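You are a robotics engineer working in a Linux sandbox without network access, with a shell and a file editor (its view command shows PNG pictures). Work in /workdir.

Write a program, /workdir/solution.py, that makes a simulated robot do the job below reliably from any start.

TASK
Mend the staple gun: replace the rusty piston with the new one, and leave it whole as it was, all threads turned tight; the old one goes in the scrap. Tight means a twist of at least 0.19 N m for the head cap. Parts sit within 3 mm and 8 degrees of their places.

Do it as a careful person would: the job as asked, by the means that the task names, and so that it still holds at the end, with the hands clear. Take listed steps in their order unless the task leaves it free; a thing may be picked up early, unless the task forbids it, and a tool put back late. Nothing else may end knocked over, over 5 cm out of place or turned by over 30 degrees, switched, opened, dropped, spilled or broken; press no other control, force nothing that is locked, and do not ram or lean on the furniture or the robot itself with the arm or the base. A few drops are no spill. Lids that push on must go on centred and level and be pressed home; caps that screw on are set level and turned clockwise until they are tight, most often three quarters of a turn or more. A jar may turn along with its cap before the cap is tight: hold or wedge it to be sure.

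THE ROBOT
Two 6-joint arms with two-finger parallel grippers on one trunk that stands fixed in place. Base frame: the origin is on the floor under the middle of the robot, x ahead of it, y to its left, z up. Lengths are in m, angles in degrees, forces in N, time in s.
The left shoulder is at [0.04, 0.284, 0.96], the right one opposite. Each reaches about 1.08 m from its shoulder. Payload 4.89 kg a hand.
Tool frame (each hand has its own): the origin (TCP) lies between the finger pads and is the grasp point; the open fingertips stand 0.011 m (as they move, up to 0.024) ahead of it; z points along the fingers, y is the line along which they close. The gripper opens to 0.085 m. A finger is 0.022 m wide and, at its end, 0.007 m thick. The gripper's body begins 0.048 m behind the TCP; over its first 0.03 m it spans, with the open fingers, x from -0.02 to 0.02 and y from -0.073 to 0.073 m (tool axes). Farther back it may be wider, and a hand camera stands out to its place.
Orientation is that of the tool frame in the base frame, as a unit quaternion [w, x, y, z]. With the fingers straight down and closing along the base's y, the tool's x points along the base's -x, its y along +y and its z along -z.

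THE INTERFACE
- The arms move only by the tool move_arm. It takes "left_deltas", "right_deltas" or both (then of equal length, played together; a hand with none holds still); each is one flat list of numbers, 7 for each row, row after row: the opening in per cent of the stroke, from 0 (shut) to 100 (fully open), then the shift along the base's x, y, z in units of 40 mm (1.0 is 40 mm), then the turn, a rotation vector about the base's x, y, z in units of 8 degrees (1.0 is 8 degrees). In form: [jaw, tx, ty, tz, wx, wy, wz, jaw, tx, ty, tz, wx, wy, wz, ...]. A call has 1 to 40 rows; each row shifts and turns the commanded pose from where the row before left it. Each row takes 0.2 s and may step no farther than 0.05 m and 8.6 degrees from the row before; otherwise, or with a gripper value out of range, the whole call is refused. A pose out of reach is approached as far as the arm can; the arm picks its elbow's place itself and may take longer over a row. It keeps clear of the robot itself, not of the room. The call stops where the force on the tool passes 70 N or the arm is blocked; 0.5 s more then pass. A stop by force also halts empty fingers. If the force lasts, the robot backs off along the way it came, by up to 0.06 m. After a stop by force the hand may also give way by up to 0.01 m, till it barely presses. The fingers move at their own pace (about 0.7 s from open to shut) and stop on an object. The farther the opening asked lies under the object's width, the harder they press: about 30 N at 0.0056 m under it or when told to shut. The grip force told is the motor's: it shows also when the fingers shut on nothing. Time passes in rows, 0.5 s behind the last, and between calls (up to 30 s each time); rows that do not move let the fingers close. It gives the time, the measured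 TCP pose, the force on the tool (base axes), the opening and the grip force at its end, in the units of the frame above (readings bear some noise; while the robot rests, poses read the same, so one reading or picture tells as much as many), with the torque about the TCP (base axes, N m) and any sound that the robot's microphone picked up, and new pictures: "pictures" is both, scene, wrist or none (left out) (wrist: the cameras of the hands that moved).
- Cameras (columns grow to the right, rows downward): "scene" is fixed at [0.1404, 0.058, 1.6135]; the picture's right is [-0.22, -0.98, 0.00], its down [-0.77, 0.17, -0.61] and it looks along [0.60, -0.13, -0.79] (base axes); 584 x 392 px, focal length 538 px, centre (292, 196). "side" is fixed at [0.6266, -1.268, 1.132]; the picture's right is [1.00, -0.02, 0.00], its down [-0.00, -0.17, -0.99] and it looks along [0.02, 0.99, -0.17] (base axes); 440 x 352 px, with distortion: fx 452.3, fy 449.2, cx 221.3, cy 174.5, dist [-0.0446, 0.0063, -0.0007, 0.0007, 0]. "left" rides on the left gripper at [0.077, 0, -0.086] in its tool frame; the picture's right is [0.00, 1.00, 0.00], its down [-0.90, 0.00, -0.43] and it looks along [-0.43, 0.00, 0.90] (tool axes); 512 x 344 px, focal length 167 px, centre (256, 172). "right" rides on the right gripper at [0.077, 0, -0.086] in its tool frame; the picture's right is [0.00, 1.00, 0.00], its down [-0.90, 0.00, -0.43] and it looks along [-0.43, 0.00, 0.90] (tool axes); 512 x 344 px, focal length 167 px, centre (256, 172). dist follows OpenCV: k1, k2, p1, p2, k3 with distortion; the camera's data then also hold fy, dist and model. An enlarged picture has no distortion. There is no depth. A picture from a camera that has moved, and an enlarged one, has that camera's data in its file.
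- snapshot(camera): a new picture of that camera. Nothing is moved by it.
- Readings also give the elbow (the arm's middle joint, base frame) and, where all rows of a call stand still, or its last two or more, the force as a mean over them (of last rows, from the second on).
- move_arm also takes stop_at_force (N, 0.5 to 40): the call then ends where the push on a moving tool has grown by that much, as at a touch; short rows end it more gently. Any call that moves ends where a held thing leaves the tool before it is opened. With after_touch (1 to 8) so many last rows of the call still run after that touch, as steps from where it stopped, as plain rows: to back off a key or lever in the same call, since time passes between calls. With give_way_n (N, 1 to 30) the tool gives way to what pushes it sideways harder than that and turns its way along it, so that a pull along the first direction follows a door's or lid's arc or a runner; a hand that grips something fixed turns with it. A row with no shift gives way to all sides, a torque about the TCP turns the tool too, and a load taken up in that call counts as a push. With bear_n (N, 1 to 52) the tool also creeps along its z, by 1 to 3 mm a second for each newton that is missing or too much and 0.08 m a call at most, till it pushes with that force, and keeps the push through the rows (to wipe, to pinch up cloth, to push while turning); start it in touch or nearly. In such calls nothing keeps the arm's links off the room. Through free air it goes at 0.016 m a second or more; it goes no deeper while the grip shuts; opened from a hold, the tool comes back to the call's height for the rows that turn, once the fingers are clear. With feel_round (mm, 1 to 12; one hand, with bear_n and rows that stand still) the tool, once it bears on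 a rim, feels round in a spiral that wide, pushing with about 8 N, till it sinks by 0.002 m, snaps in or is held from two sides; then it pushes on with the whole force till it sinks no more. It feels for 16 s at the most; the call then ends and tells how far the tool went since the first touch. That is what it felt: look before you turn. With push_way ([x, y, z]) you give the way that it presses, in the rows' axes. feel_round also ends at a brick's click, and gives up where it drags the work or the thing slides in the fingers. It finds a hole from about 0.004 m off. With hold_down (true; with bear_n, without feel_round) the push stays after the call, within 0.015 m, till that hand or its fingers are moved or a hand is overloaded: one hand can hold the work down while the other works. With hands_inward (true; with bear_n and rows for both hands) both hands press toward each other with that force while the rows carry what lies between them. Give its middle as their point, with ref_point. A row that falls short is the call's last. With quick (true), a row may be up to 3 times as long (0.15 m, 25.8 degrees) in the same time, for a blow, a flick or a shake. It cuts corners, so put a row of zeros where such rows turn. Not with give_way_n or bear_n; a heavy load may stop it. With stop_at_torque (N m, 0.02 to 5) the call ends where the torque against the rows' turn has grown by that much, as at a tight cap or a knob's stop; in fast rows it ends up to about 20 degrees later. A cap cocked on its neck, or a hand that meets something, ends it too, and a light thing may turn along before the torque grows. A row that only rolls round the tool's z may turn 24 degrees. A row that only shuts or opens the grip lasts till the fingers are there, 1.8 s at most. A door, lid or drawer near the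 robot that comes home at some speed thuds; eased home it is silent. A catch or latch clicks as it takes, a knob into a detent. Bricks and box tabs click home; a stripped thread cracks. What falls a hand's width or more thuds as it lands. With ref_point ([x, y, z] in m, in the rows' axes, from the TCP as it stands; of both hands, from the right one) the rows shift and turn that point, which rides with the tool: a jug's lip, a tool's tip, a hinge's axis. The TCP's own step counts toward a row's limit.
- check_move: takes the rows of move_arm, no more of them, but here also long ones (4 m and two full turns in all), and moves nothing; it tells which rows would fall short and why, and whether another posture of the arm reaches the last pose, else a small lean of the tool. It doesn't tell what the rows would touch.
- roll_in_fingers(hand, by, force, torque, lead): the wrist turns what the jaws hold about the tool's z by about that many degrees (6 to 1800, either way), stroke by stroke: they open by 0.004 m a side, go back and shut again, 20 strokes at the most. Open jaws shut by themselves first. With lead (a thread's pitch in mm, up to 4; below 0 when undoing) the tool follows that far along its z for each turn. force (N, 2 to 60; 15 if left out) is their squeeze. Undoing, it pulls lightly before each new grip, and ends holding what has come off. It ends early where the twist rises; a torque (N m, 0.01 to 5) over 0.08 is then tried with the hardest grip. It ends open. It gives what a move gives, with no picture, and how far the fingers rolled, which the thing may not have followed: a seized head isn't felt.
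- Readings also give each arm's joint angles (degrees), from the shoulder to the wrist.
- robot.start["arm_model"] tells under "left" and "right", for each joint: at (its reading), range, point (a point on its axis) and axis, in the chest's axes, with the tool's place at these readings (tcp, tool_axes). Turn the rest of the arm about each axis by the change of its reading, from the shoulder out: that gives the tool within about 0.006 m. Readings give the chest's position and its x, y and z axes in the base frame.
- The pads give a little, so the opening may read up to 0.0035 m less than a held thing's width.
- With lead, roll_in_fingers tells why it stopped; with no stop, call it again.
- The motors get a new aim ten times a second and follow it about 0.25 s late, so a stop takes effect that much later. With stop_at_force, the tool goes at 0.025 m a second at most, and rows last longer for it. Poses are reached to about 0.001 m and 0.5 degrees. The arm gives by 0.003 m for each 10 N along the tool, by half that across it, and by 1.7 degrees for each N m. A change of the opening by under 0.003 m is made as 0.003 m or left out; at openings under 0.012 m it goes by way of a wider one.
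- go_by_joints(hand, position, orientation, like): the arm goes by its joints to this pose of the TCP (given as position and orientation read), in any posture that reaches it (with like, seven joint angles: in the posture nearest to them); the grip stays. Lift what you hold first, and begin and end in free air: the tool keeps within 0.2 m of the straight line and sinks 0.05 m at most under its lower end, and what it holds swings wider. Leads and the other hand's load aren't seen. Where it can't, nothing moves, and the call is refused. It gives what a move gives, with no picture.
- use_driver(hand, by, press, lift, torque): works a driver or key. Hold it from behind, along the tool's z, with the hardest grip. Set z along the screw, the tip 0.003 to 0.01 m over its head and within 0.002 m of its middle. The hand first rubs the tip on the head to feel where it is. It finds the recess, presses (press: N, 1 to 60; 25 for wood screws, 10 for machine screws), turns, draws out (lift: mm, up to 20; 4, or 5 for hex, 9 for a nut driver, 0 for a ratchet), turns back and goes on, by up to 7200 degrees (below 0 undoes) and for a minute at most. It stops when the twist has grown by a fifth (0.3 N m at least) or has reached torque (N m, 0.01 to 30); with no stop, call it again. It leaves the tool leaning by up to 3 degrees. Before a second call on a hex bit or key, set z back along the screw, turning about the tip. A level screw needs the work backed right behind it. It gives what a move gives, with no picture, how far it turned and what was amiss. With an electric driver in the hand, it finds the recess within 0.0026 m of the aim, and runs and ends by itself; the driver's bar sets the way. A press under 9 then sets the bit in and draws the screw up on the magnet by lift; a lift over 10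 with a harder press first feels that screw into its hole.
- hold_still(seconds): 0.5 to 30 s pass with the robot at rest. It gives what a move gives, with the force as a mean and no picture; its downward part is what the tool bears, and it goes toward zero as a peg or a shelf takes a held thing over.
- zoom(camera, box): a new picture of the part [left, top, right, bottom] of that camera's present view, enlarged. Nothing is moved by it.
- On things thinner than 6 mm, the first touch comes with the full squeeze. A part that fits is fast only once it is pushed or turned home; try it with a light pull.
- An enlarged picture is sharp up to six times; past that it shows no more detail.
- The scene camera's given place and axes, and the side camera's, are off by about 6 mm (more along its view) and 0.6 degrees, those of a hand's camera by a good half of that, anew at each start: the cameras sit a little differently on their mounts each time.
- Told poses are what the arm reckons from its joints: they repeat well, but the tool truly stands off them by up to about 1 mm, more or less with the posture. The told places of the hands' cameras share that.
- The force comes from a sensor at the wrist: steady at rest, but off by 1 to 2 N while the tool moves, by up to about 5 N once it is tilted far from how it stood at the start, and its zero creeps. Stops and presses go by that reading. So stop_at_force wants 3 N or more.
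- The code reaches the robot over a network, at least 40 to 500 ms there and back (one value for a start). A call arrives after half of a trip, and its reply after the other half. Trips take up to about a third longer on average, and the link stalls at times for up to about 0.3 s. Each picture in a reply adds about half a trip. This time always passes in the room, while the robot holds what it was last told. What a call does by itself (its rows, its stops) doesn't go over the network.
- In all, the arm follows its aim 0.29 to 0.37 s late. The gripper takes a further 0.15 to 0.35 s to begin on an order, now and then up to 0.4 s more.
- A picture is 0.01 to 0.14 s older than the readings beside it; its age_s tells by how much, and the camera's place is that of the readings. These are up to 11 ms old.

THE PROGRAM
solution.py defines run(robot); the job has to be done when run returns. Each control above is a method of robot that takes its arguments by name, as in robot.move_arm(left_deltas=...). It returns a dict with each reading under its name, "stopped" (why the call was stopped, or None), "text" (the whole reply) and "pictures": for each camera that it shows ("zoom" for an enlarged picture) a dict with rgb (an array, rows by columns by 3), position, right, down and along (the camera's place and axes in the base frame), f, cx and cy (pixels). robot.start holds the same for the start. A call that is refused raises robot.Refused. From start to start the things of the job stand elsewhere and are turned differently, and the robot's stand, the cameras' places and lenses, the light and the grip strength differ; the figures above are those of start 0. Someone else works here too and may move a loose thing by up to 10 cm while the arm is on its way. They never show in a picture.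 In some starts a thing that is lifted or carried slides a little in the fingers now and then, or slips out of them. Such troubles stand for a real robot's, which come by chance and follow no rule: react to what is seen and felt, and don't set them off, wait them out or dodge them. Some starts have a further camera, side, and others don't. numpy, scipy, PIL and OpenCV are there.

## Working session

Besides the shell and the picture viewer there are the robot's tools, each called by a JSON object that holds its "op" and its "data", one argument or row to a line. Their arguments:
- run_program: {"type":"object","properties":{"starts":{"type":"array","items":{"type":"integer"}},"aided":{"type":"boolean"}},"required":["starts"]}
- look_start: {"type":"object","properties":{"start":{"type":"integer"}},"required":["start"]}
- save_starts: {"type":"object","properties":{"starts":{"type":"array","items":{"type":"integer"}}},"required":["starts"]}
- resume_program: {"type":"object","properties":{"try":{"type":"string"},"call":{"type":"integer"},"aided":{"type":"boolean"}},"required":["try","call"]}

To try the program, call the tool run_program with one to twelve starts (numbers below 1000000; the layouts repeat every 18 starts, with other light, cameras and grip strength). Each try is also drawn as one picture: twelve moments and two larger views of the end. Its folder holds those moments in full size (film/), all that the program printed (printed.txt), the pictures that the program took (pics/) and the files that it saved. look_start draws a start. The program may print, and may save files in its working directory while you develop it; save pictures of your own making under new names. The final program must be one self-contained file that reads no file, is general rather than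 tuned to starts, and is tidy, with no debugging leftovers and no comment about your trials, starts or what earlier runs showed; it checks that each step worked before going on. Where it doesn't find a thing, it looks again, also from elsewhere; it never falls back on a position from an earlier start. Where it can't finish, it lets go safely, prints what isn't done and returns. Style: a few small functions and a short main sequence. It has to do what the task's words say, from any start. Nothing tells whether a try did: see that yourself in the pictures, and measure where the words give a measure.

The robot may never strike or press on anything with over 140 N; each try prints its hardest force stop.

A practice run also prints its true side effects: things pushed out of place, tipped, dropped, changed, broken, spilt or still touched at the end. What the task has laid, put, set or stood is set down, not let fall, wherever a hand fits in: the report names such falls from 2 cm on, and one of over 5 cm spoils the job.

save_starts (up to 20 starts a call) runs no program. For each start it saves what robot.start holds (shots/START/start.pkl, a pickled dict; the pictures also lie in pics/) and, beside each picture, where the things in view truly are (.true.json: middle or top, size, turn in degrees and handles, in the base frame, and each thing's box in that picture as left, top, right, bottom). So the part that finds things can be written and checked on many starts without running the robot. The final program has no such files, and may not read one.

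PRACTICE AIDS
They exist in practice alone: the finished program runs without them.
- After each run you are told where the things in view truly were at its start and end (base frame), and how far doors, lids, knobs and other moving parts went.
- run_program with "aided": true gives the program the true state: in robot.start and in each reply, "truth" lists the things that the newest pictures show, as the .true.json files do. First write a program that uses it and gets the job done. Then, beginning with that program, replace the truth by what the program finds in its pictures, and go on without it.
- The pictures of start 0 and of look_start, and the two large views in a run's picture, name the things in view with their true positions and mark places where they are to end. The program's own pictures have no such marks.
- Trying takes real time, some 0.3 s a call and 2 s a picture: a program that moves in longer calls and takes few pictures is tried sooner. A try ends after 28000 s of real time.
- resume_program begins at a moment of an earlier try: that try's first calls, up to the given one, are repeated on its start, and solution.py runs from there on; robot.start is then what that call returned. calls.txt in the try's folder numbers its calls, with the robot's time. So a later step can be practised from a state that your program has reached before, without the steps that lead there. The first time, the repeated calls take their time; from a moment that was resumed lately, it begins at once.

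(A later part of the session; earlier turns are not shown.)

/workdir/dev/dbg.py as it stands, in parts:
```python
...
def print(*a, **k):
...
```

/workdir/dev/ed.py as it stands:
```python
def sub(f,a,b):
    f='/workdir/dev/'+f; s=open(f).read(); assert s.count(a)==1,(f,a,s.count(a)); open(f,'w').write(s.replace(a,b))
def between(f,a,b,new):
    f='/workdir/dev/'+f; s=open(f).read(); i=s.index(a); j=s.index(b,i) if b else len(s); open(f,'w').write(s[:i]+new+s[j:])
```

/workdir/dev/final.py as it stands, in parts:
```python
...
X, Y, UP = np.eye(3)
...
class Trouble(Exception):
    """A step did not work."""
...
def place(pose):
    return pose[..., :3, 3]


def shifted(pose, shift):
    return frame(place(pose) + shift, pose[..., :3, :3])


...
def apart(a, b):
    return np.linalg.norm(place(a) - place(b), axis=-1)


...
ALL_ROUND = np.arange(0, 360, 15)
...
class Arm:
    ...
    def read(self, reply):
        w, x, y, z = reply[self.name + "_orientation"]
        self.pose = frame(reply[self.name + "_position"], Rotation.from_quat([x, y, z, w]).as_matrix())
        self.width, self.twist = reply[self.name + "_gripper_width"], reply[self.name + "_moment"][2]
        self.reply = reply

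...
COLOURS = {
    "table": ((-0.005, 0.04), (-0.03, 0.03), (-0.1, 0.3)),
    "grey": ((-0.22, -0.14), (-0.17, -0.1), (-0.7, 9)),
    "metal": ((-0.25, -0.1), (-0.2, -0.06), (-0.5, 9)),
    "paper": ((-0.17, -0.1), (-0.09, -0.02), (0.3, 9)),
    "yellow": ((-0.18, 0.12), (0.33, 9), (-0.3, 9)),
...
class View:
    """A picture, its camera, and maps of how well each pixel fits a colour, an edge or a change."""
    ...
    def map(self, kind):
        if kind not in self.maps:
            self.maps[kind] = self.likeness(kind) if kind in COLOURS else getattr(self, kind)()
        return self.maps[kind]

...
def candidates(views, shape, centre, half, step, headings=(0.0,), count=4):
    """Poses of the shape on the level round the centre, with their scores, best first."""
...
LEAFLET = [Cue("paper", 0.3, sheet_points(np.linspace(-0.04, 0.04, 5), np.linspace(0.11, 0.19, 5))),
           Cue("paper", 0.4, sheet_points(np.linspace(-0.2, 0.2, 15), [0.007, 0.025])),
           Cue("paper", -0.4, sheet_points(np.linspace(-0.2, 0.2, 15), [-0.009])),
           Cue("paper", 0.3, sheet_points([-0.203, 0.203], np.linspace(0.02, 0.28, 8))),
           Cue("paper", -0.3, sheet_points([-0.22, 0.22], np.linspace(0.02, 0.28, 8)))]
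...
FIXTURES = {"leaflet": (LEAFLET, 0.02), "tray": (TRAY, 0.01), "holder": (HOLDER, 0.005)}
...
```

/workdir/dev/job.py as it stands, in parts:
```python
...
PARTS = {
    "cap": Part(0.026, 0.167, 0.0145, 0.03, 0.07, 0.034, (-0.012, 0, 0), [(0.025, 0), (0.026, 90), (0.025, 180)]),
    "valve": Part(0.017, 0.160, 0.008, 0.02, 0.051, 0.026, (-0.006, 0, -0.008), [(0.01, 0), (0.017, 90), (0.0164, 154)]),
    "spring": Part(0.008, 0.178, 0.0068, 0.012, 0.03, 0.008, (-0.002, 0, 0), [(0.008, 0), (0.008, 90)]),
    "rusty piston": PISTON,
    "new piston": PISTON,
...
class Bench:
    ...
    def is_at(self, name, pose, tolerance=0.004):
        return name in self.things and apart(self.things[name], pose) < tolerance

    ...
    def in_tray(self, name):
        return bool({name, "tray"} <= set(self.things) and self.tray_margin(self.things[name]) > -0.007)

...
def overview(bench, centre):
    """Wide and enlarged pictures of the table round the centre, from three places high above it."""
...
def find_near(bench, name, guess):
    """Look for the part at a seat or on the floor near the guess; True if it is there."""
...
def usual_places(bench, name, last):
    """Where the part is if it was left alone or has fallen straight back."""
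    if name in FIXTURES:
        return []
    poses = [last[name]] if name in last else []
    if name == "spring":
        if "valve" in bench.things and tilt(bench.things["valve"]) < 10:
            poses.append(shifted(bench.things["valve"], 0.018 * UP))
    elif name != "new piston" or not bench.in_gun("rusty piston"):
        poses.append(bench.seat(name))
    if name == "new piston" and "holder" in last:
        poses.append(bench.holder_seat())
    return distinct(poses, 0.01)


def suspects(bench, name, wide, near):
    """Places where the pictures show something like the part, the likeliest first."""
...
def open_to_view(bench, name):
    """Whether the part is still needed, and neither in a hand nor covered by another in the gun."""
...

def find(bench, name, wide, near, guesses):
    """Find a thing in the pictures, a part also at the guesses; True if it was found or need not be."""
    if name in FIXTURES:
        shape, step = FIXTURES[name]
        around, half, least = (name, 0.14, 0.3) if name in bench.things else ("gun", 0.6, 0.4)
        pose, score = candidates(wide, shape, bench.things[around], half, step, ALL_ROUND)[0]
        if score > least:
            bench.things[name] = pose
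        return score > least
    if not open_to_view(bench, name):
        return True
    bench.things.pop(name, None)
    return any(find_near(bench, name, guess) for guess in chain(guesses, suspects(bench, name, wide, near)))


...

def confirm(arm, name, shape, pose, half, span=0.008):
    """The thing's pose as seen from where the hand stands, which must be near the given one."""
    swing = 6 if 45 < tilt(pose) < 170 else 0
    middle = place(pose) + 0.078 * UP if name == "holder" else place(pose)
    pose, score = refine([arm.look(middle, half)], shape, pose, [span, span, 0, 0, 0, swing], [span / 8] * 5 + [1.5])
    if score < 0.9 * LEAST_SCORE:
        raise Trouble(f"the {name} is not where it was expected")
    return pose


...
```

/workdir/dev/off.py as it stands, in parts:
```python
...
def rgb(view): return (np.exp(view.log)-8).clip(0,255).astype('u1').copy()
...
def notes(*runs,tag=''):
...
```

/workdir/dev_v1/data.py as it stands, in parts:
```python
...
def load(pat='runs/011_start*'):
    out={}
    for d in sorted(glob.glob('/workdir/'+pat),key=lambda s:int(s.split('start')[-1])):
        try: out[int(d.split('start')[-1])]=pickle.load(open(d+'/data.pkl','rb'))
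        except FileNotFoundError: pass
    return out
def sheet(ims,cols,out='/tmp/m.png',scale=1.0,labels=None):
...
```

```bash
cd /workdir && cat dev/vis.py dev/shapes.py
```

```text
# ---------------------------------------------------------------- seeing

# Ranges of log red/green, log green/blue and log brightness, all against the table's.
COLOURS = {
    "table": ((-0.005, 0.04), (-0.03, 0.03), (-0.1, 0.3)),
    "grey": ((-0.22, -0.14), (-0.17, -0.1), (-0.7, 9)),
    "metal": ((-0.25, -0.1), (-0.2, -0.06), (-0.5, 9)),
    "paper": ((-0.17, -0.1), (-0.09, -0.02), (0.3, 9)),
    "yellow": ((-0.18, 0.12), (0.33, 9), (-0.3, 9)),
    "wood": ((-0.02, 0.2), (0.15, 0.35), (0.1, 9)),
    "green": ((-9, -0.36), (-0.08, 0.1), (-1.0, 9)),
    "blue": ((-9, -0.3), (-9, -0.28), (-1.2, 9)),
    "red": ((0.4, 9), (-0.1, 0.25), (-1.2, 9)),
    "rust": ((0.25, 0.55), (0.3, 0.7), (-1.6, 0.2)),
    "dark": ((-9, 9), (-9, 9), (-9, -0.6)),
}
USUAL_TINT = (0.19, 0.11)
FOCAL, HALF_PICTURE = 166.8, np.array([256, 172])


class View:
    """A picture, its camera, and maps of how well each pixel fits a colour, an edge or a change."""

    def __init__(self, picture, mount=np.zeros(6), tint=USUAL_TINT):
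        self.focal, self.centre = picture["f"], np.array([picture["cx"], picture["cy"]])
        self.told = frame(picture["position"], np.stack([picture[k] for k in ("right", "down", "along")], 1))
        self.log = np.log(cv2.GaussianBlur(picture["rgb"].astype(np.float32), (0, 0), 0.8) + 8)
        self.earlier = self
        self.adjust(mount, tint)

    def adjust(self, mount, tint):
        self.camera = self.told @ mounting(mount)
        chroma = self.log[..., :2] - self.log[..., 1:] - np.float32(tint)
        on_table = self.log[..., 1][np.linalg.norm(chroma, axis=2) < 0.04]
        self.light = self.log[..., 1] - np.float32(np.median(on_table) if on_table.size > 2000 else 4.7)
        self.colour, self.maps = np.dstack([chroma, self.light]), {}

    def map(self, kind):
        if kind not in self.maps:
            self.maps[kind] = self.likeness(kind) if kind in COLOURS else getattr(self, kind)()
        return self.maps[kind]

    def likeness(self, colour):
        miss = self.colour - np.clip(self.colour, *np.float32(COLOURS[colour]).T)
        return np.exp(-((miss / np.float32([0.05, 0.05, 0.12])) ** 2).sum(2) / 2)

    def edge(self, spread=0.3):
        """Each pixel's edge as a vector: as long as the edge is clear, at twice the edge's angle."""
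        down, right = (ndimage.gaussian_filter(self.log, (1.2, 1.2, 0), order) for order in ((1, 0, 0), (0, 1, 0)))
        doubled = np.dstack([(down ** 2 - right ** 2).mean(2), -2 * (down * right).mean(2)])
        doubled = cv2.GaussianBlur(doubled, (0, 0), spread)
        slope = np.sqrt(np.linalg.norm(doubled, axis=2, keepdims=True)) + 1e-6
        return doubled / (slope * (slope + 0.012))

    def grain(self):
        return self.edge(spread=2.5)

    def ridge(self):
        return np.tanh(3 * (self.light - cv2.GaussianBlur(self.light, (0, 0), 6)))

    def change(self):
        """How far the picture differs from an earlier one from the same place."""
        limits = (spread(self.earlier.colour, np.ones((3, 3))) for spread in (cv2.erode, cv2.dilate))
        miss = self.colour - np.clip(self.colour, *limits)
        return np.tanh(np.linalg.norm(miss / np.float32([0.08, 0.08, 0.3]), axis=2))

    def project(self, points):
        local = (points - place(self.camera)) @ self.camera[:3, :3]
        return self.centre - 0.5 + self.focal * local[..., :2] / np.maximum(local[..., 2:], 1e-3)

    def sample(self, image, points):
        """The image's values where the points appear; zero outside the picture."""
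        pixels = self.project(points).reshape(-1, 2).astype(np.float32)
        padded = np.pad(pixels, ((0, -len(pixels) % 2048), (0, 0))).reshape(-1, 2048, 2)
        values = cv2.remap(image, padded, None, cv2.INTER_LINEAR).reshape(-1, *image.shape[2:])
        return values[:len(pixels)].reshape(points.shape[:-1] + image.shape[2:])

    def fit(self, kind, points, poses):
        """The map's mean at the points. Edges must run along lines of points, or the best of several sets of lines."""
        if points.ndim > 3:
            return np.max([self.fit(kind, lines, poses) for lines in points], 0)
        placed = carry(poses, points.reshape(-1, 3))
        if kind not in ("edge", "grain"):
            return self.sample(self.map(kind), placed).mean(-1)
        lines = placed.reshape(poses.shape[:-2] + points.shape)
        u, v = np.moveaxis(unit(np.gradient(self.project(lines), axis=-2) + 1e-9), -1, 0)
        edges = self.sample(self.map(kind), lines)
        return (edges[..., 0] * (u * u - v * v) + edges[..., 1] * 2 * u * v).reshape(poses.shape[:-2] + (-1,)).mean(-1)


def mounting(mount):
    return frame(mount[:3], Rotation.from_rotvec(mount[3:]).as_matrix())


def towards(poses, eye):
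    return np.einsum("...i,...ij", eye - place(poses), poses[..., :3, :3])


def fixed(poses, eye):
    return poses, 1.0


def side(poses, eye):
    """Round things, turned about their axis till their x axis faces the eye."""
    across = unit(np.cross(poses[..., :3, 2], eye - place(poses)) + 1e-9)
    return frame(place(poses), np.stack([np.cross(across, poses[..., :3, 2]), across, poses[..., :3, 2]], -1)), 1.0


def head(poses, eye):
    """Round things, as far as their upper end is turned to the eye."""
    return side(poses, eye)[0], np.clip(-3 * unit(towards(poses, eye))[..., 2], 0, 1)


def foot(poses, eye):
    return side(poses, eye)[0], np.clip(3 * unit(towards(poses, eye))[..., 2] - 0.5, 0, 1)


def flank(poses, eye):
    """Round things, as far as neither end is turned to the eye."""
    return side(poses, eye)[0], 1 - head(poses, eye)[1] - foot(poses, eye)[1]


def corner(poses, eye):
    """Flat things, mirrored till their x and y axes are on the side of the eye."""
    signs = np.where([True, True, False], np.sign(towards(poses, eye)), 1)
    return frame(place(poses), poses[..., :3, :3] * signs[..., None, :]), 1.0


# A shape is a list of cues: points that should, or with a negative weight should not, fall on a map.
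# A cue's aspect gives the poses in which the eye sees those points, and how much of them it sees.
Cue = namedtuple("Cue", "kind weight points aspect", defaults=[fixed])


def match(views, shape, poses):
    """How well the shape fits the views at each of the poses."""
    if len(poses) > BATCH:
        return np.concatenate([match(views, shape, batch) for batch in batches(poses)])
    total = 0.0
    for view in views:
        seen = {aspect: aspect(poses, place(view.camera)) for aspect in {cue.aspect for cue in shape}}
        for kind, weight, points, aspect in shape:
            turned, share = seen[aspect]
            total = total + (weight * share * view.fit(kind, points, turned) if np.any(share) else 0.0)
    return total / len(views)


def refine(views, shape, pose, spans, steps, pivot=None):
    """The best-fitting pose within the spans of shift and turn in the pivot's frame, and its score."""
    pivot, steps = frame(place(pose)) if pivot is None else pivot, np.where(spans, steps, 0.0)
    moves = lattice(*map(ticks, spans, steps))
    for _ in range(12):
        turns = Rotation.from_rotvec(moves[:, 3:], degrees=True).as_matrix()
        tries = pivot @ frame(moves[:, :3], turns) @ (inv(pivot) @ pose)
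        scores = match(views, shape, tries)
        pose, steps = tries[scores.argmax()], steps * 0.7
        moves = lattice(*map(ticks, steps, steps))
    return pose, scores.max()


def candidates(views, shape, centre, half, step, headings=(0.0,), count=4):
    """Poses of the shape on the level round the centre, with their scores, best first."""
    spots = shifted(centre, square(half, step))
    spots = spots[np.argsort(-match(views, shape[:1], spots))[:30000 // len(headings)]]
    tries = swivelled(spots[:, None], np.array(headings)).reshape(-1, 4, 4)
    scores, swing = match(views, shape, tries), headings[-1] / len(headings)
    found = []
    while len(found) < count and len(tries):
        best = tries[scores.argmax()]
        found.append(refine(views, shape, best, [step, step, 0, 0, 0, swing], [step / 2] * 5 + [swing / 2]))
        others = apart(tries, best) > max(0.02, 4 * step)
        tries, scores = tries[others], scores[others]
    return sorted(found, key=lambda pair: -pair[1])


def outline(half_x, half_y, z, middle=0.0, count=7):
    along = np.linspace(-0.85, 0.85, count)
    return np.r_[lattice(along, [-1, 1], 0), lattice([-1, 1], along, 0)] * [half_x, half_y, 0] + [middle, 0, z]


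def arcs(radius, *heights, half=70, count=13):
    """Lines round the side of a round thing that faces along its x axis."""
    return np.array([radius * heading(np.linspace(-half, half, count)) + z * UP for z in heights])


def rings(radius, *heights):
    return arcs(radius, *heights, half=175, count=36)


def rods(radius, angles, start, end, count=8):
    """Lines along a round thing, so many degrees round from its x axis."""
    return radius * heading(np.array(angles, float))[:, None] + lattice(0, 0, np.linspace(start, end, count))


def sheet_points(across, up):
    """Points of the leaflet's leaning face; its origin lies on the table under the face's middle."""
    return lattice(across, up) @ np.array([[1, 0, 0], [0, 0.452, 0.892]]) - [0, 0.067, 0]


# The gun's origin lies on the table under its head, with x along the handle.
GUN = [Cue("green", 0.6, np.r_[circle(0.018, 0.08, 6), circle(0.018, 0.11, 6)]),
       Cue("green", -0.6, circle(0.06, 0.1)),
       Cue("grey", 0.25, circle(0.015, 0.192, 6)),
       Cue("grey", 0.25, lattice(np.linspace(0.05, 0.15, 5), [-0.012, 0.012], 0.115)),
       Cue("grey", 0.3, outline(0.109, 0.039, 0.008, 0.0735)),
       Cue("grey", -0.3, outline(0.119, 0.049, 0.004, 0.0735))]
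TRAY = [Cue("yellow", 0.3, outline(0.05, 0.035, 0.006, count=3)),
        Cue("yellow", 0.7, outline(0.071, 0.056, 0.027)),
        Cue("yellow", -0.7, outline(0.08, 0.065, 0.03))]
HOLDER = [Cue("wood", 0.4, np.r_[circle(0.022, 0.078, 8), circle(0.022, 0.03, 4)]),
          Cue("wood", 0.5, outline(0.025, 0.025, 0.078, count=4)),
          Cue("wood", -0.5, outline(0.032, 0.032, 0.078, count=4)),
          Cue("dark", 0.2, circle(0.002, 0.078, 4))]
HOLE = [Cue("dark", 0.5, circle(0.005, 0.078, 24)),
        Cue("wood", 0.2, circle(0.008, 0.078, 24)),
        Cue("edge", 0.3, rings(0.0065, 0.078))]
LEAFLET = [Cue("paper", 0.3, sheet_points(np.linspace(-0.04, 0.04, 5), np.linspace(0.11, 0.19, 5))),
           Cue("paper", 0.4, sheet_points(np.linspace(-0.2, 0.2, 15), [0.007, 0.025])),
           Cue("paper", -0.4, sheet_points(np.linspace(-0.2, 0.2, 15), [-0.009])),
           Cue("paper", 0.3, sheet_points([-0.203, 0.203], np.linspace(0.02, 0.28, 8))),
           Cue("paper", -0.3, sheet_points([-0.22, 0.22], np.linspace(0.02, 0.28, 8)))]

# A part's z axis points down when it is in the gun. Its origin lies in its middle, but a
# piston's in its disc, with x across the width of its blade.
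CAP = [Cue("grey", 0.1, circle(0.015, 0.0, 6)),
       Cue("edge", 0.55, rings(0.020, -0.025), head),
       Cue("edge", 0.35, rings(0.02454, -0.0229), head),
       Cue("edge", 0.9, np.r_[rings(0.0205, 0.025), rings(0.026, 0.025)], foot),
       Cue("edge", 0.3, rods(0.0257, [-84, 84], -0.019, 0.021), flank),
       Cue("edge", 0.4, np.r_[arcs(0.0245, -0.0229), arcs(0.026, 0.025)], flank),
       Cue("grain", 0.4, rods(0.025, range(-50, 51, 9), -0.019, -0.012, 2), flank),
       Cue("grain", -0.2, rods(0.025, range(-50, 51, 9), 0.013, 0.021, 2), flank)]
VALVE = [Cue("red", 0.3, arcs(0.016, -0.007, 0.0, 0.006, half=55, count=5), side),
         Cue("edge", 0.3, arcs(0.0169, 0.01), head),
         Cue("edge", 0.3, arcs(0.017, -0.009, half=145, count=31), head),
         Cue("edge", 0.1, arcs(0.016, -0.01), head),
         Cue("edge", 0.3, arcs(0.017, -0.009), foot),
         Cue("edge", 0.4, rings(0.0169, 0.01), foot),
         Cue("edge", 0.3, arcs(0.0168, -0.0095, 0.01), flank),
         Cue("edge", 0.25, rods(0.017, [-86, 86], -0.007, 0.007), flank),
         Cue("red", 0.15, lattice(0.002, [-0.0015, 0.0015], [-0.013, -0.015]), flank)]
COILS = arcs(0.0075, *np.linspace(-0.007, 0.007, 15), half=55, count=5)
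SPRING = [Cue("metal", 0.3, COILS, side),
          Cue("grain", 0.5, COILS, side),
          Cue("metal", 0.3, rings(0.0072, -0.008), head),
          Cue("metal", 0.3, rings(0.0072, 0.008), foot),
          Cue("grain", 0.3, arcs(0.0075, -0.006, -0.003, 0, 0.003, 0.006, half=80, count=9), flank),
          Cue("metal", -0.4, rods(0.0105, [-90, 90], -0.008, 0.008), side),
          Cue("metal", -0.3, arcs(0.005, -0.0105, 0.0105), flank)]
SPRING_HELD = [*SPRING[:5], Cue("edge", 0.3, rings(0.0083, -0.008), head)]
BLADE = np.array([rods(0.0032, [-21, 21], 0.012, 0.074, 12),
                  *(rods(0.004, [roll, roll + 180], 0.012, 0.074, 12) for roll in (50, 90, 130))])
NEW_LYING = [Cue("blue", 0.45, arcs(0.0135, -0.0006, 0.0006), side),
             Cue("ridge", 0.15, lattice(0.003, 0, np.linspace(0.012, 0.074, 16))),
             Cue("edge", 0.3, BLADE),
             Cue("metal", 0.1, arcs(0.007, -0.01, -0.016, count=3), side)]
RUSTY_LYING = [Cue("rust", 0.3, arcs(0.0125, -0.003, 0.003, count=7), side),
               Cue("rust", 0.2, arcs(0.006, -0.008, -0.013, -0.018, count=5), side),
               Cue("rust", 0.3, lattice(0, 0, np.linspace(0.012, 0.074, 16))),
               Cue("edge", 0.2, arcs(0.0137, -0.0012, 0.0012), side),
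               Cue("rust", -0.3, rods(0.007, [-90, 90], 0.02, 0.074), side)]
FACE = np.r_[circle(0.003, -0.02, 6), circle(0.0105, -0.004)]
RIMS = [Cue("edge", 0.3, rings(0.0056, -0.02)),
        Cue("edge", 0.1, rings(0.007, -0.0186)),
        Cue("edge", 0.15, rings(0.0133, -0.004))]
NEW_UPRIGHT = [Cue("metal", 0.45, FACE), Cue("rust", -0.3, FACE), Cue("dark", -0.8, FACE[:6]), *RIMS]
RUSTY_UPRIGHT = [Cue("rust", 0.45, FACE), Cue("metal", -0.3, FACE), *RIMS]
TIP = [Cue("edge", 0.25, np.linspace([-0.003, 0.00115, 0.078], [0.003, 0.00115, 0.078], 15)[None], corner)]
PISTON_EDGES = [Cue("edge", 0.3, rings(0.0056, -0.02), head),
                Cue("edge", 0.2, rings(0.007, -0.0186), head),
                Cue("edge", 0.5, arcs(0.0131, 0.004), flank),
                Cue("edge", 0.3, arcs(0.0131, -0.004), side),
                Cue("edge", 0.4, rods(0.00416, [-16, 164], 0.045, 0.077, 14), corner),
                Cue("edge", 0.1, np.linspace([0.004, -0.0008, 0.078], [0.004, 0.0008, 0.078], 3)[None], corner),
                Cue("edge", -0.2, rods(0.00416, [-16, 164], 0.081, 0.086, 4), corner), *TIP]
NEW_HELD = [Cue("blue", 0.3, arcs(0.0137, 0.0), side), *PISTON_EDGES]
RUSTY_HELD = [Cue("rust", 0.3, arcs(0.007, -0.018, -0.012), side), *PISTON_EDGES]


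def glimpse(colour, radius):
    """A small thing in a wide picture: a patch of its colour that was not there before."""
    patch = np.r_[circle(0, 0, 1), circle(radius, 0, 6)]
    return [Cue("change", 0.7, patch), Cue(colour, 0.5, patch), Cue("change", -0.4, circle(2 * radius + 0.012, 0))]
```

```bash
cd /workdir && cat > /tmp/a.py <<'E'
exec(open('/workdir/dev/off.py').read())
N=notes('037_start1019')
ov=[n for n in N if n['tag'].startswith('overview')]
cal=[n for n in N if n['tag'].startswith('calibrate')][0]
ims=[]
for i,n in enumerate(ov):
    V=[View(p,cal['mount'],cal['tint']) for p in n['pictures'][::2]]
    g=cal['things']['gun']
    print(i,n['n'],cal['tint'],[(k,np.round(place(c[0]),3),round(c[1],2)) for k,(s,st) in FIXTURES.items() for c in candidates(V,s,g,0.6,st,ALL_ROUND)[:1]])
    if i==0:
        ims+=[rgb(v) for v in V]+[cv2.cvtColor((v.map('paper')*255).astype('u1'),cv2.COLOR_GRAY2RGB) for v in V]+[cv2.cvtColor((v.map('wood')*255).astype('u1'),cv2.COLOR_GRAY2RGB) for v in V]
sheet(ims,3)
E
python3 /tmp/a.py; cat dev/data.py
```

```text
0 13 [0.2737 0.2137] [('leaflet', array([ 0.838, -0.429,  0.74 ]), np.float32(0.33)), ('tray', array([ 0.533, -0.655,  0.74 ]), np.float32(0.69)), ('holder', array([ 0.463, -0.219,  0.74 ]), np.float32(0.93))]
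1 38 [0.2737 0.2137] [('leaflet', array([ 0.838, -0.427,  0.74 ]), np.float32(0.35)), ('tray', array([ 0.533, -0.658,  0.74 ]), np.float32(0.42)), ('holder', array([ 0.464, -0.221,  0.74 ]), np.float32(0.68))]
2 47 [0.2737 0.2137] [('leaflet', array([ 0.84 , -0.431,  0.74 ]), np.float32(0.28)), ('tray', array([ 0.532, -0.657,  0.74 ]), np.float32(0.75)), ('holder', array([ 0.464, -0.22 ,  0.74 ]), np.float32(0.41))]
3 56 [0.2737 0.2137] [('leaflet', array([ 0.839, -0.429,  0.74 ]), np.float32(0.37)), ('tray', array([ 0.533, -0.655,  0.74 ]), np.float32(0.73)), ('holder', array([ 0.463, -0.219,  0.74 ]), np.float32(0.97))]
4 65 [0.2737 0.2137] [('leaflet', array([ 0.841, -0.419,  0.74 ]), np.float32(0.37)), ('tray', array([ 0.534, -0.655,  0.74 ]), np.float32(0.36)), ('holder', array([ 0.464, -0.22 ,  0.74 ]), np.float32(0.71))]
5 74 [0.2737 0.2137] [('leaflet', array([ 0.841, -0.432,  0.74 ]), np.float32(0.47)), ('tray', array([ 0.533, -0.657,  0.74 ]), np.float32(0.87)), ('holder', array([ 0.465, -0.22 ,  0.74 ]), np.float32(0.38))]
6 83 [0.2737 0.2137] [('leaflet', array([ 0.838, -0.43 ,  0.74 ]), np.float32(0.41)), ('tray', array([ 0.533, -0.655,  0.74 ]), np.float32(0.75)), ('holder', array([ 0.463, -0.22 ,  0.74 ]), np.float32(0.95))]
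7 177 [0.2737 0.2137] [('leaflet', array([ 0.839, -0.43 ,  0.74 ]), np.float32(0.42)), ('tray', array([ 0.533, -0.655,  0.74 ]), np.float32(0.84)), ('holder', array([ 0.464, -0.22 ,  0.74 ]), np.float32(0.71))]
import pickle,glob,numpy as np,cv2
def load(pat='runs/011_start*'):
    out={}
    for d in sorted(glob.glob('/workdir/'+pat),key=lambda s:int(s.split('start')[-1])):
        try: out[int(d.split('start')[-1])]=pickle.load(open(d+'/data.pkl','rb'))
        except FileNotFoundError: pass
    return out
def sheet(ims,cols,out='/tmp/m.png',scale=1.0,labels=None):
    ims=[np.ascontiguousarray(np.clip(i,0,255).astype('u1')) for i in ims]
    ims=[cv2.cvtColor(i,cv2.COLOR_GRAY2RGB) if i.ndim==2 else i for i in ims]
    if scale!=1: ims=[cv2.resize(i,None,fx=scale,fy=scale,interpolation=cv2.INTER_AREA if scale<1 else cv2.INTER_CUBIC) for i in ims]
    h=max(i.shape[0] for i in ims);w=max(i.shape[1] for i in ims);rows=(len(ims)+cols-1)//cols
    M=np.zeros((h*rows,w*cols,3),'u1')
    for k,i in enumerate(ims):
        if labels: cv2.putText(i,str(labels[k]),(3,14),0,0.5,(0,255,0),1)
        M[(k//cols)*h:(k//cols)*h+i.shape[0],(k%cols)*w:(k%cols)*w+i.shape[1]]=i
    cv2.imwrite(out,M[...,::-1])
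```

View /tmp/m.png

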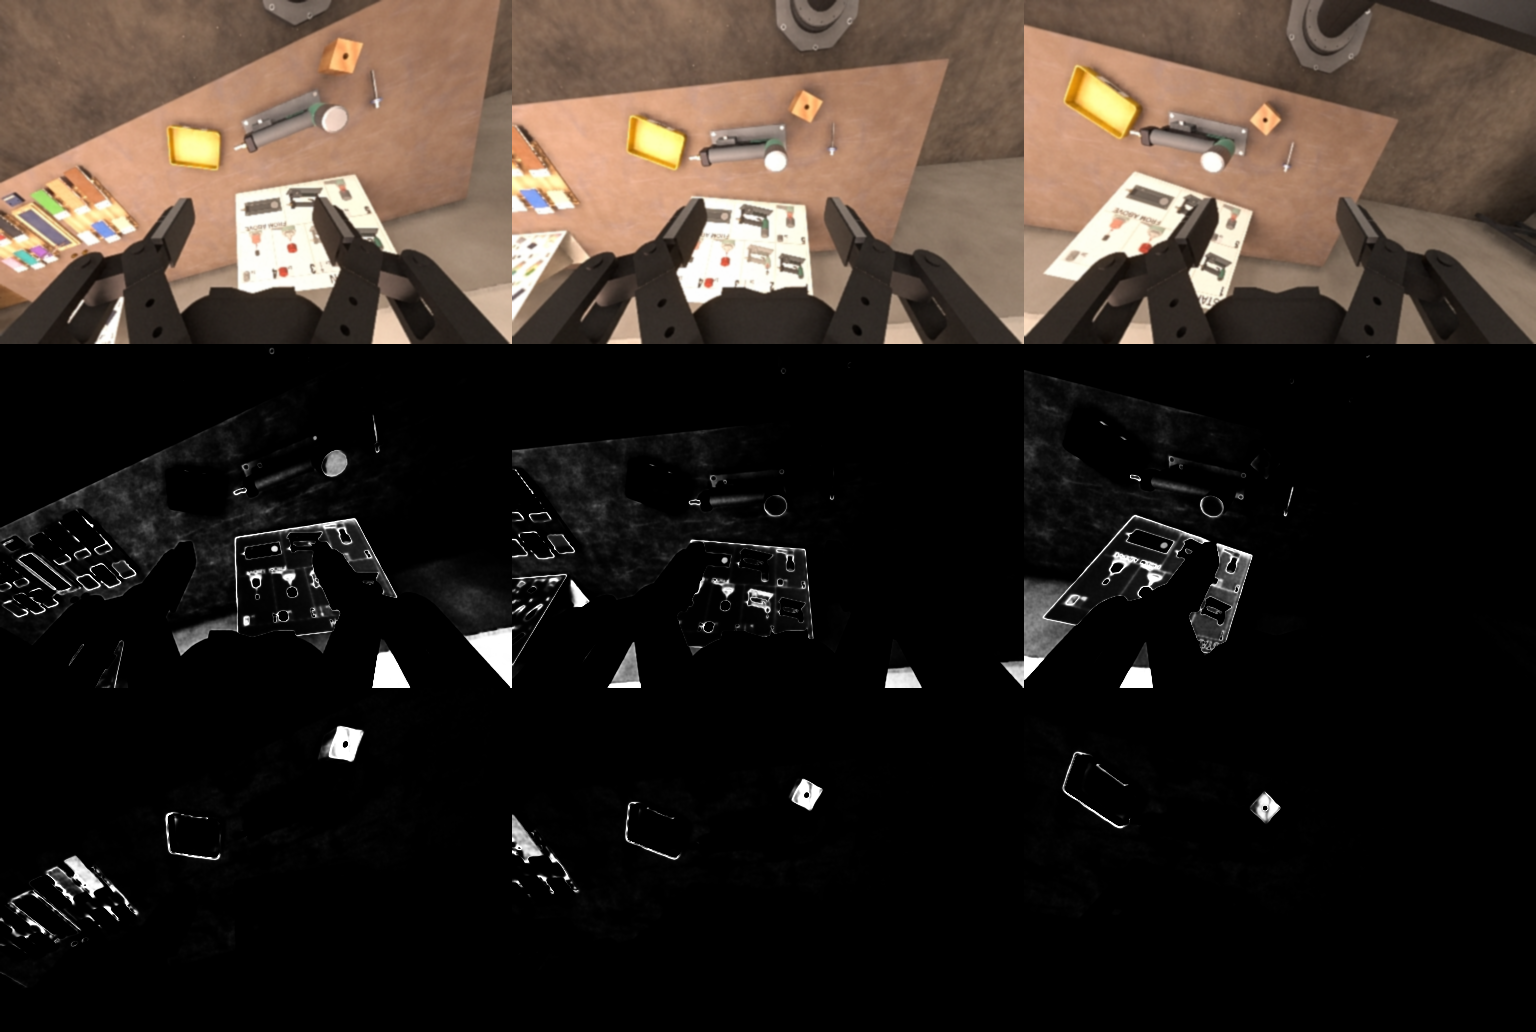

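```bash
cd /workdir && nproc && cat > /tmp/a.py <<'E'
exec(open('/workdir/dev/off.py').read())
from multiprocessing import Pool
import os
def job(d):
    cv2.setNumThreads(1)
    try: N=pickle.load(open(d+'/notes.pkl','rb'))
    except Exception: return None
    ov=[n for n in N if n['tag'].startswith('overview')]
    cal=[n for n in N if n['tag'].startswith('calibrate')]
    if not ov or not cal or len(ov[0]['pictures'])!=6: return None
    cal=cal[0]; g=cal['things']['gun']; out=[]
    last=[n for n in N if 'leaflet' in n.get('things',{})]
    for pap in (((-0.17, -0.1), (-0.09, -0.02), (0.3, 9)),((-0.32, -0.1), (-0.22, -0.02), (0.3, 9)),((-0.32, -0.08), (-0.22, -0.01), (0.2, 9))):
        COLOURS['paper']=pap
        V=[View(p,cal['mount'],cal['tint']) for p in ov[0]['pictures'][::2]]
        c=candidates(V,LEAFLET,g,0.6,0.02,ALL_ROUND)
        ref=last[0]['things']['leaflet'] if last else c[0][0]
        out+=[c[0][1],1000*apart(c[0][0],ref)]
    for k in ('tray','holder'):
        s,st=FIXTURES[k]; c=candidates(V,s,g,0.6,st,ALL_ROUND); out+=[c[0][1],c[1][1]]
    return d.split('/')[-1],out
D={}
for d in sorted(glob.glob('/workdir/runs/0[23]*_start*')): D[d.split('start')[-1]]=d
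with Pool(8) as p: R=[r for r in p.map(job,list(D.values())) if r]
A=np.array([r[1] for r in R]); print(len(R)); np.set_printoptions(precision=2)
print(np.percentile(A,[0,5,50,95,100],axis=0))
for i in np.argsort(A[:,0])[:6]: print(R[i][0],A[i])
for i in np.argsort(A[:,6])[:3]: print(R[i][0],A[i])
for i in np.argsort(A[:,8])[:3]: print(R[i][0],A[i])
E
time python3 /tmp/a.py
```

```text
2
49
[[ 0.33  0.04  0.73  0.02  0.6   0.21  0.57  0.36  0.75  0.39]
 [ 0.6   0.06  0.74  0.07  0.66  0.28  0.64  0.41  0.79  0.47]
 [ 0.78  0.35  0.82  0.78  0.76  1.89  0.77  0.55  0.97  0.58]
 [ 0.87  3.76  0.89  6.99  0.87  6.1   0.88  0.62  1.04  0.77]
 [ 0.91  5.59  0.92  9.09  0.92 72.06  0.89  0.66  1.05  0.92]]
037_start1019 [0.33 3.86 0.78 9.09 0.75 4.45 0.69 0.36 0.93 0.54]
026_start49 [0.55 0.26 0.83 5.83 0.79 5.55 0.67 0.52 1.03 0.46]
036_start1002 [0.6  1.58 0.89 3.91 0.85 2.78 0.66 0.45 0.78 0.59]
036_start204 [0.61 0.2  0.84 7.01 0.78 6.45 0.68 0.47 1.04 0.72]
027_start1004 [0.63 1.02 0.76 6.07 0.71 5.04 0.79 0.5  0.95 0.6 ]
036_start1014 [0.64 0.35 0.81 1.74 0.75 0.85 0.63 0.4  0.96 0.6 ]
036_start1010 [0.75 1.48 0.76 1.1  0.65 2.39 0.57 0.42 0.91 0.46]
026_start51 [0.78 5.59 0.8  5.31 0.75 6.99 0.63 0.4  1.01 0.61]
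036_start1014 [0.64 0.35 0.81 1.74 0.75 0.85 0.63 0.4  0.96 0.6 ]
023_start40 [0.78 0.87 0.86 2.32 0.81 0.41 0.83 0.54 0.75 0.58]
036_start1002 [0.6  1.58 0.89 3.91 0.85 2.78 0.66 0.45 0.78 0.59]
023_start37 [0.79 0.26 0.8  0.24 0.76 1.18 0.81 0.58 0.79 0.55]
real	1m19.333s
user	2m31.175s
sys	0m4.576s
```

```bash
cd /workdir && python3 - <<'E'
exec(open('/workdir/dev/ed.py').read())
sub('vis.py','"paper": ((-0.17, -0.1), (-0.09, -0.02), (0.3, 9)),','"paper": ((-0.32, -0.1), (-0.22, -0.02), (0.3, 9)),')
between('job.py','def find(bench, name, wide, near, guesses):','def confirm(arm','''def find_fixture(bench, name, wide):
    shape, step = FIXTURES[name]
    around, half, least = (name, 0.14, 0.3) if name in bench.things else ("gun", 0.6, 0.4)
    pose, score = candidates(wide, shape, bench.things[around], half, step, ALL_ROUND)[0]
    if score > least:
        bench.things[name] = pose
    return score > least


def find_part(bench, name, wide, near, last):
    """Look closely wherever the part may be; True if it was found or need not be."""
    if not open_to_view(bench, name):
        return True
    guesses = chain(usual_places(bench, name, last), suspects(bench, name, wide, near))
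    bench.things.pop(name, None)
    return any(find_near(bench, name, guess) for guess in guesses)


def take_stock(bench, pictures=None):
    """Find all things anew, the outer parts first; where one is missing, look again from elsewhere."""
    last, fixtures, parts = dict(bench.things), list(FIXTURES), list(PARTS)
    for along in (0.0, -0.25, 0.3):
        wide, near = pictures or overview(bench, bench.centre + along * bench.things["gun"][:3, 0])
        if not along:
            bench.views, pictures = wide, None
            for view, earlier in zip(wide, bench.first_views):
                view.earlier = earlier
        fixtures = [name for name in fixtures if not find_fixture(bench, name, wide)]
        while parts and not fixtures and find_part(bench, parts[0], wide, near, last):
            del parts[0]
        if not parts:
            break
    else:
        raise Trouble(f"the {(fixtures + parts)[0]} is not to be seen")
    if "valve" in bench.things and bench.is_at("spring", shifted(bench.things["valve"], 0.018 * UP), 0.006):
        del bench.things["spring"]
    bench.scrapped |= bench.in_tray("rusty piston")


''')
sub('job.py','''    if name in FIXTURES:
        return []
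    poses = [last''','''    poses = [last''')
E
cat dev/ed.py; awk '/^#182/,/^#266/' runs/037_start1023/log.txt | cut -c1-165 | grep -v 'truth \(head\|new\)' | head -100
```

```text
def sub(f,a,b):
    f='/workdir/dev/'+f; s=open(f).read(); assert s.count(a)==1,(f,a,s.count(a)); open(f,'w').write(s.replace(a,b))
def between(f,a,b,new):
    f='/workdir/dev/'+f; s=open(f).read(); i=s.index(a); j=s.index(b,i) if b else len(s); open(f,'w').write(s[:i]+new+s[j:])
#182 confirm valve [ 0.6492 -0.001   0.9004] tilt 0.0 scores [0.86]
  183 t426 r n2 j35 [ 0.6481 -0.0014  0.9511] F [-1.1 -0.2  0.2] Mz -0.02 w 0.0305 g 0.0
  184 t429 r n11 j35 [0.6139 0.0969 0.8001] F [-0.4  0.9  0.8] Mz 0.01 w 0.0305 g 0.0
#185 confirm spring [0.6138 0.0963 0.7484] tilt 0.0 scores [0.89]
  186 t431 r n1 j35 [0.614  0.0967 0.7949] F [-1.3 -0.3  1. ] Mz 0.02 w 0.0305 g 0.0
  187 t434 r n8 j35 _force=6 [0.6138 0.0966 0.765 ] F [-1.   0.3  0.1] Mz 0.01 w 0.0305 g 0.0
  188 t436 r n2 j9 [0.6138 0.0965 0.7649] F [-0.6  0.2  0.5] Mz 0.0 w 0.0152 g 44.3
  189 t440 r n10 j9 [ 0.6486 -0.0023  0.959 ] F [-0.4  0.1  1. ] Mz -0.01 w 0.0152 g 44.8
     truth valve spring [0.649, -0.002, 0.942] 120.0 179 [-0.7 -0.  17. ]
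#190 check_grip spring [ 0.6483 -0.0033  0.9507] tilt 15.0 scores [0.74]
  191 t442 r n3 j9 [0.6504 0.0006 0.946 ] F [-0.8  1.1  0.9] Mz 0.06 w 0.0152 g 44.4
     truth valve spring [0.648, -0.002, 0.93] 121.0 164 [-0.9 -0.1 16.4]
  192 t443 r n1 j9 [0.6504 0.0006 0.9426] F [-0.8  0.9  3.5] Mz 0.04 w 0.0152 g 44.6
     truth valve spring [0.648, -0.002, 0.926] 121.0 165 [-1.1 -0.1 16.9]
  193 t445 r n11 j9 _force=4.0 [0.6505 0.0008 0.9426] F [-0.9  1.2  2. ] Mz 0.06 w 0.0152 g 45.2 stopped in row 3 (right hand): touch
  194 t446 r n1 j9 [0.6519 0.001  0.945 ] F [-1.1  0.7  0.8] Mz 0.05 w 0.0152 g 44.9
     truth valve spring [0.649, -0.002, 0.929] 121.0 165 [-0.3 -0.  16.5]
  195 t449 r n13 j9 _force=4.0 [0.6524 0.001  0.9363] F [-0.8  0.7  2.3] Mz 0.04 w 0.0152 g 44.7 stopped in row 8 (right hand): touch
     truth valve spring [0.649, -0.002, 0.92] 121.0 165 [-0.   0.3 16.9]
  196 t450 r n1 j9 [0.6508 0.002  0.9397] F [-0.5  0.2  1. ] Mz 0.02 w 0.0152 g 44.7
     truth valve spring [0.648, -0.001, 0.923] 121.0 165 [-0.6 -0.1 17.2]
  197 t452 r n10 j9 _force=4.0 [0.6512 0.0019 0.9366] F [-1.4  0.4  2.2] Mz 0.05 w 0.0152 g 45.2 stopped in row 5 (right hand): touch
     truth valve spring [0.648, -0.001, 0.92] 121.0 165 [-0.3  0.3 17.1]
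  198 t453 r n1 j9 [0.6501 0.0018 0.9397] F [-0.4  0.8  0.8] Mz 0.02 w 0.0152 g 44.7
     truth valve spring [0.647, -0.001, 0.923] 121.0 165 [-0.5  0.3 17.2]
  199 t455 r n10 j9 _force=4.0 [0.6508 0.0018 0.9364] F [-0.8  0.5  2.1] Mz 0.02 w 0.0152 g 45.0 stopped in row 5 (right hand): touch
     truth valve spring [0.648, -0.001, 0.92] 121.0 165 [-0.6  0.  16.9]
  200 t456 r n1 j9 [0.6499 0.001  0.9392] F [-0.7  0.9  1.1] Mz 0.05 w 0.0152 g 44.7
     truth valve spring [0.647, -0.002, 0.923] 121.0 164 [-0.4 -0.1 16.7]
  201 t458 r n10 j9 _force=4.0 [0.6508 0.0017 0.9367] F [0.6 1.6 2.5] Mz 0.07 w 0.0152 g 44.9 stopped in row 4 (right hand): touch
     truth valve spring [0.648, -0.001, 0.92] 121.0 164 [-0.8  0.1 17.1]
  202 t459 r n1 j9 [ 0.65   -0.0001  0.9395] F [-0.4  1.7  0.8] Mz 0.01 w 0.0152 g 44.6
     truth valve spring [0.647, -0.003, 0.923] 121.0 164 [-0.5  0.1 17. ]
  203 t461 r n10 j9 _force=4.0 [0.6515 0.001  0.9368] F [0.4 1.5 2.1] Mz 0.02 w 0.0152 g 45.0 stopped in row 5 (right hand): touch
     truth valve spring [0.648, -0.002, 0.92] 121.0 164 [-0.2  0.3 17.4]
  204 t462 r n1 j9 [ 0.6512 -0.0001  0.9398] F [-0.5  0.8  1.2] Mz 0.01 w 0.0152 g 45.0
     truth valve spring [0.648, -0.003, 0.924] 121.0 164 [-0.2  0.2 16.4]
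  205 t464 r n10 j9 _force=4.0 [0.652  0.0006 0.9366] F [-0.8  1.1  2.6] Mz 0.05 w 0.0152 g 44.9 stopped in row 5 (right hand): touch
     truth valve spring [0.649, -0.002, 0.92] 121.0 164 [-0.8  0.3 17. ]
  206 t465 r n1 j9 [0.6515 0.     0.938 ] F [-1.6  1.6  0.8] Mz 0.09 w 0.0152 g 44.7
     truth valve spring [0.649, -0.003, 0.922] 121.0 164 [-0.7 -0.3 16.5]
  207 t467 r n3 j9 [0.6508 0.0014 0.9503] F [-1.1  0.8  0.8] Mz 0.07 w 0.0152 g 44.8
     truth valve spring [0.648, -0.002, 0.934] 121.0 164 [-0.3 -0.4 16.9]
#208 check_grip spring [ 0.65   -0.0019  0.9356] tilt 15.3 scores [0.79]
  209 t470 r n3 j9 [0.6524 0.0045 0.9516] F [-1.2  1.2  1.2] Mz 0.12 w 0.0152 g 45.2
     truth valve spring [0.646, -0.001, 0.937] 123.0 149 [-0.4  0.7 16.8]
  210 t471 r n1 j9 [0.6521 0.0043 0.9462] F [-1.8  1.3  1.6] Mz 0.19 w 0.0152 g 44.9
     truth valve spring [0.646, -0.002, 0.932] 123.0 149 [ 0.  -0.2 16.7]
  211 t473 r n11 j9 _force=4.0 [0.6522 0.0044 0.9424] F [-1.7  0.9  2.4] Mz 0.12 w 0.0152 g 44.7 stopped in row 5 (right hand): touch
     truth valve spring [0.646, -0.002, 0.928] 123.0 149 [ 0.1 -0.2 16.9]
  212 t474 r n1 j9 [0.6548 0.0039 0.9453] F [-0.8  1.   1.1] Mz 0.08 w 0.0152 g 45.0
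     truth valve spring [0.649, -0.002, 0.931] 123.0 149 [-0.4 -0.1 16.5]
  213 t476 r n10 j9 _force=4.0 [0.655  0.0042 0.9409] F [-2.   1.6  1.5] Mz 0.17 w 0.0152 g 44.9 stopped in row 5 (right hand): touch
     truth valve spring [0.649, -0.002, 0.926] 123.0 149 [-0.5 -0.2 17.2]
  214 t477 r n1 j9 [0.6539 0.006  0.944 ] F [-1.9  1.4  0.9] Mz 0.15 w 0.0152 g 44.6
     truth valve spring [0.648, 0.0, 0.93] 123.0 149 [-0.2 -0.1 16.3]
  215 t479 r n10 j9 _force=4.0 [0.6534 0.0059 0.9406] F [-0.9  1.3  1.5] Mz 0.1 w 0.0152 g 44.6 stopped in row 5 (right hand): touch
     truth valve spring [0.648, 0.0, 0.926] 123.0 149 [-0.8 -0.4 16.6]
  216 t480 r n1 j9 [0.6514 0.0063 0.944 ] F [-1.4  1.3  1.2] Mz 0.12 w 0.0152 g 44.5
     truth valve spring [0.646, 0.0, 0.929] 123.0 149 [-0.8 -0.7 17.1]
  217 t482 r n9 j9 _force=4.0 [0.6518 0.0066 0.9416] F [-1.1  1.6  2. ] Mz 0.15 w 0.0152 g 45.0 stopped in row 4 (right hand): touch
     truth valve spring [0.646, 0.001, 0.927] 123.0 149 [-0.8  0.1 16.7]
  218 t484 r n1 j9 [0.6503 0.0048 0.9443] F [-1.7  0.9  1.3] Mz 0.12 w 0.0152 g 44.9
     truth valve spring [0.644, -0.001, 0.93] 123.0 149 [-0.2  0.3 16.7]
  219 t485 r n10 j9 _force=4.0 [0.6502 0.005  0.9422] F [-0.8  1.2  2.7] Mz 0.08 w 0.0152 g 45.3 stopped in row 4 (right hand): touch
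     truth valve spring [0.644, -0.001, 0.928] 123.0 149 [-0.1  0.1 16.6]
  220 t487 r n1 j9 [0.6515 0.0026 0.9451] F [-1.   2.2  1.1] Mz 0.16 w 0.0152 g 45.1
     truth valve spring [0.646, -0.003, 0.931] 123.0 149 [-0.7 -0.1 16.1]
  221 t488 r n10 j9 _force=4.0 [0.6516 0.0025 0.942 ] F [-1.7  1.6  2. ] Mz 0.16 w 0.0152 g 45.1 stopped in row 5 (right hand): touch
     truth valve spring [0.646, -0.003, 0.928] 123.0 149 [-0.6  0.  16. ]
  222 t490 r n1 j9 [0.6538 0.002  0.9451] F [-2.2  1.8  1.4] Mz 0.19 w 0.0152 g 44.7
     truth valve spring [0.648, -0.004, 0.931] 123.0 149 [-0.3 -0.2 16.4]
  223 t491 r n10 j9 _force=4.0 [0.6538 0.0021 0.9422] F [-1.8  1.7  1.7] Mz 0.19 w 0.0152 g 44.6 stopped in row 5 (right hand): touch
     truth valve spring [0.648, -0.004, 0.928] 123.0 149 [-0.3 -0.2 16.5]
  224 t493 r n1 j9 [0.6538 0.0022 0.9431] F [-1.5  1.9  1.1] Mz 0.19 w 0.0152 g 44.9
     truth valve spring [0.648, -0.004, 0.929] 123.0 149 [-0.2 -0.3 16.5]
  225 t494 r n3 j9 [0.6519 0.0048 0.9558] F [-1.4  1.3  2. ] Mz 0.14 w 0.0152 g 44.5
     truth valve spring [0.646, -0.001, 0.941] 123.0 148 [-0.7  0.1 16.9]
#226 check_grip spring [ 0.6479 -0.0011  0.942 ] tilt 11.9 scores [0.88]
  227 t497 r n2 j9 [0.6517 0.0039 0.9533] F [-1.6  1.4  1.2] Mz 0.16 w 0.0152 g 44.9
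     truth valve spring [0.645, -0.003, 0.94] 123.0 144 [-0.2 -0.1 16.4]
  228 t498 r n2 j9 [0.6512 0.0037 0.9525] F [-2.3  1.2  1.6] Mz 0.19 w 0.0152 g 44.5
     truth valve spring [0.645, -0.003, 0.939] 123.0 144 [-0.7 -0.4 16.3]
  229 t500 r n1 j9 [0.6523 0.0039 0.9467] F [-1.6  1.5  1.5] Mz 0.18 w 0.0152 g 45.1
     truth valve spring [0.646, -0.003, 0.933] 123.0 143 [-0.7 -0.4 16.6]
  230 t501 r n2 j9 [0.6517 0.0036 0.9463] F [-1.7  0.8  1.4] Mz 0.17 w 0.0152 g 45.4
     truth valve spring [0.645, -0.003, 0.933] 123.0 143 [-0.6  0.1 16.3]
  231 t503 r n11 j9 _force=4.0 [0.6513 0.0031 0.9414] F [-1.   2.5  2.4] Mz 0.21 w 0.0152 g 45.0 stopped in row 5 (right hand): touch
     truth valve spring [0.644, -0.004, 0.928] 123.0 143 [-0.   0.2 16.8]
  232 t504 r n1 j9 [0.6536 0.0044 0.944 ] F [-1.5  1.8  1.5] Mz 0.19 w 0.0152 g 44.8
     truth valve spring [0.647, -0.002, 0.93] 123.0 143 [-1.1  0.2 16.7]
  233 t505 r n1 j9 [0.6537 0.0045 0.944 ] F [-1.6  1.7  1.3] Mz 0.2 w 0.0152 g 44.8
  234 t507 r n10 j9 _force=4.0 [0.6535 0.0044 0.9415] F [-1.2  1.4  2.6] Mz 0.15 w 0.0152 g 44.4 stopped in row 3 (right hand): touch
     truth valve spring [0.647, -0.002, 0.928] 123.0 143 [-0.8  0.1 16.3]
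  235 t508 r n1 j9 [0.6531 0.0055 0.9442] F [-1.6  1.4  1.8] Mz 0.17 w 0.0152 g 45.0
     truth valve spring [0.647, -0.001, 0.931] 123.0 143 [-0.8 -0.2 15.9]
  236 t510 r n2 j9 [0.653  0.0054 0.944 ] F [-1.5  1.4  1.6] Mz 0.16 w 0.0152 g 45.2
     truth valve spring [0.646, -0.001, 0.93] 123.0 143 [-0.8  0.5 16.9]
  237 t511 r n10 j9 _force=4.0 [0.653  0.0052 0.9414] F [-1.6  1.2  1.8] Mz 0.15 w 0.0152 g 45.0 stopped in row 4 (right hand): touch
     truth valve spring [0.646, -0.002, 0.928] 123.0 143 [-0.1 -0.1 16.7]
```

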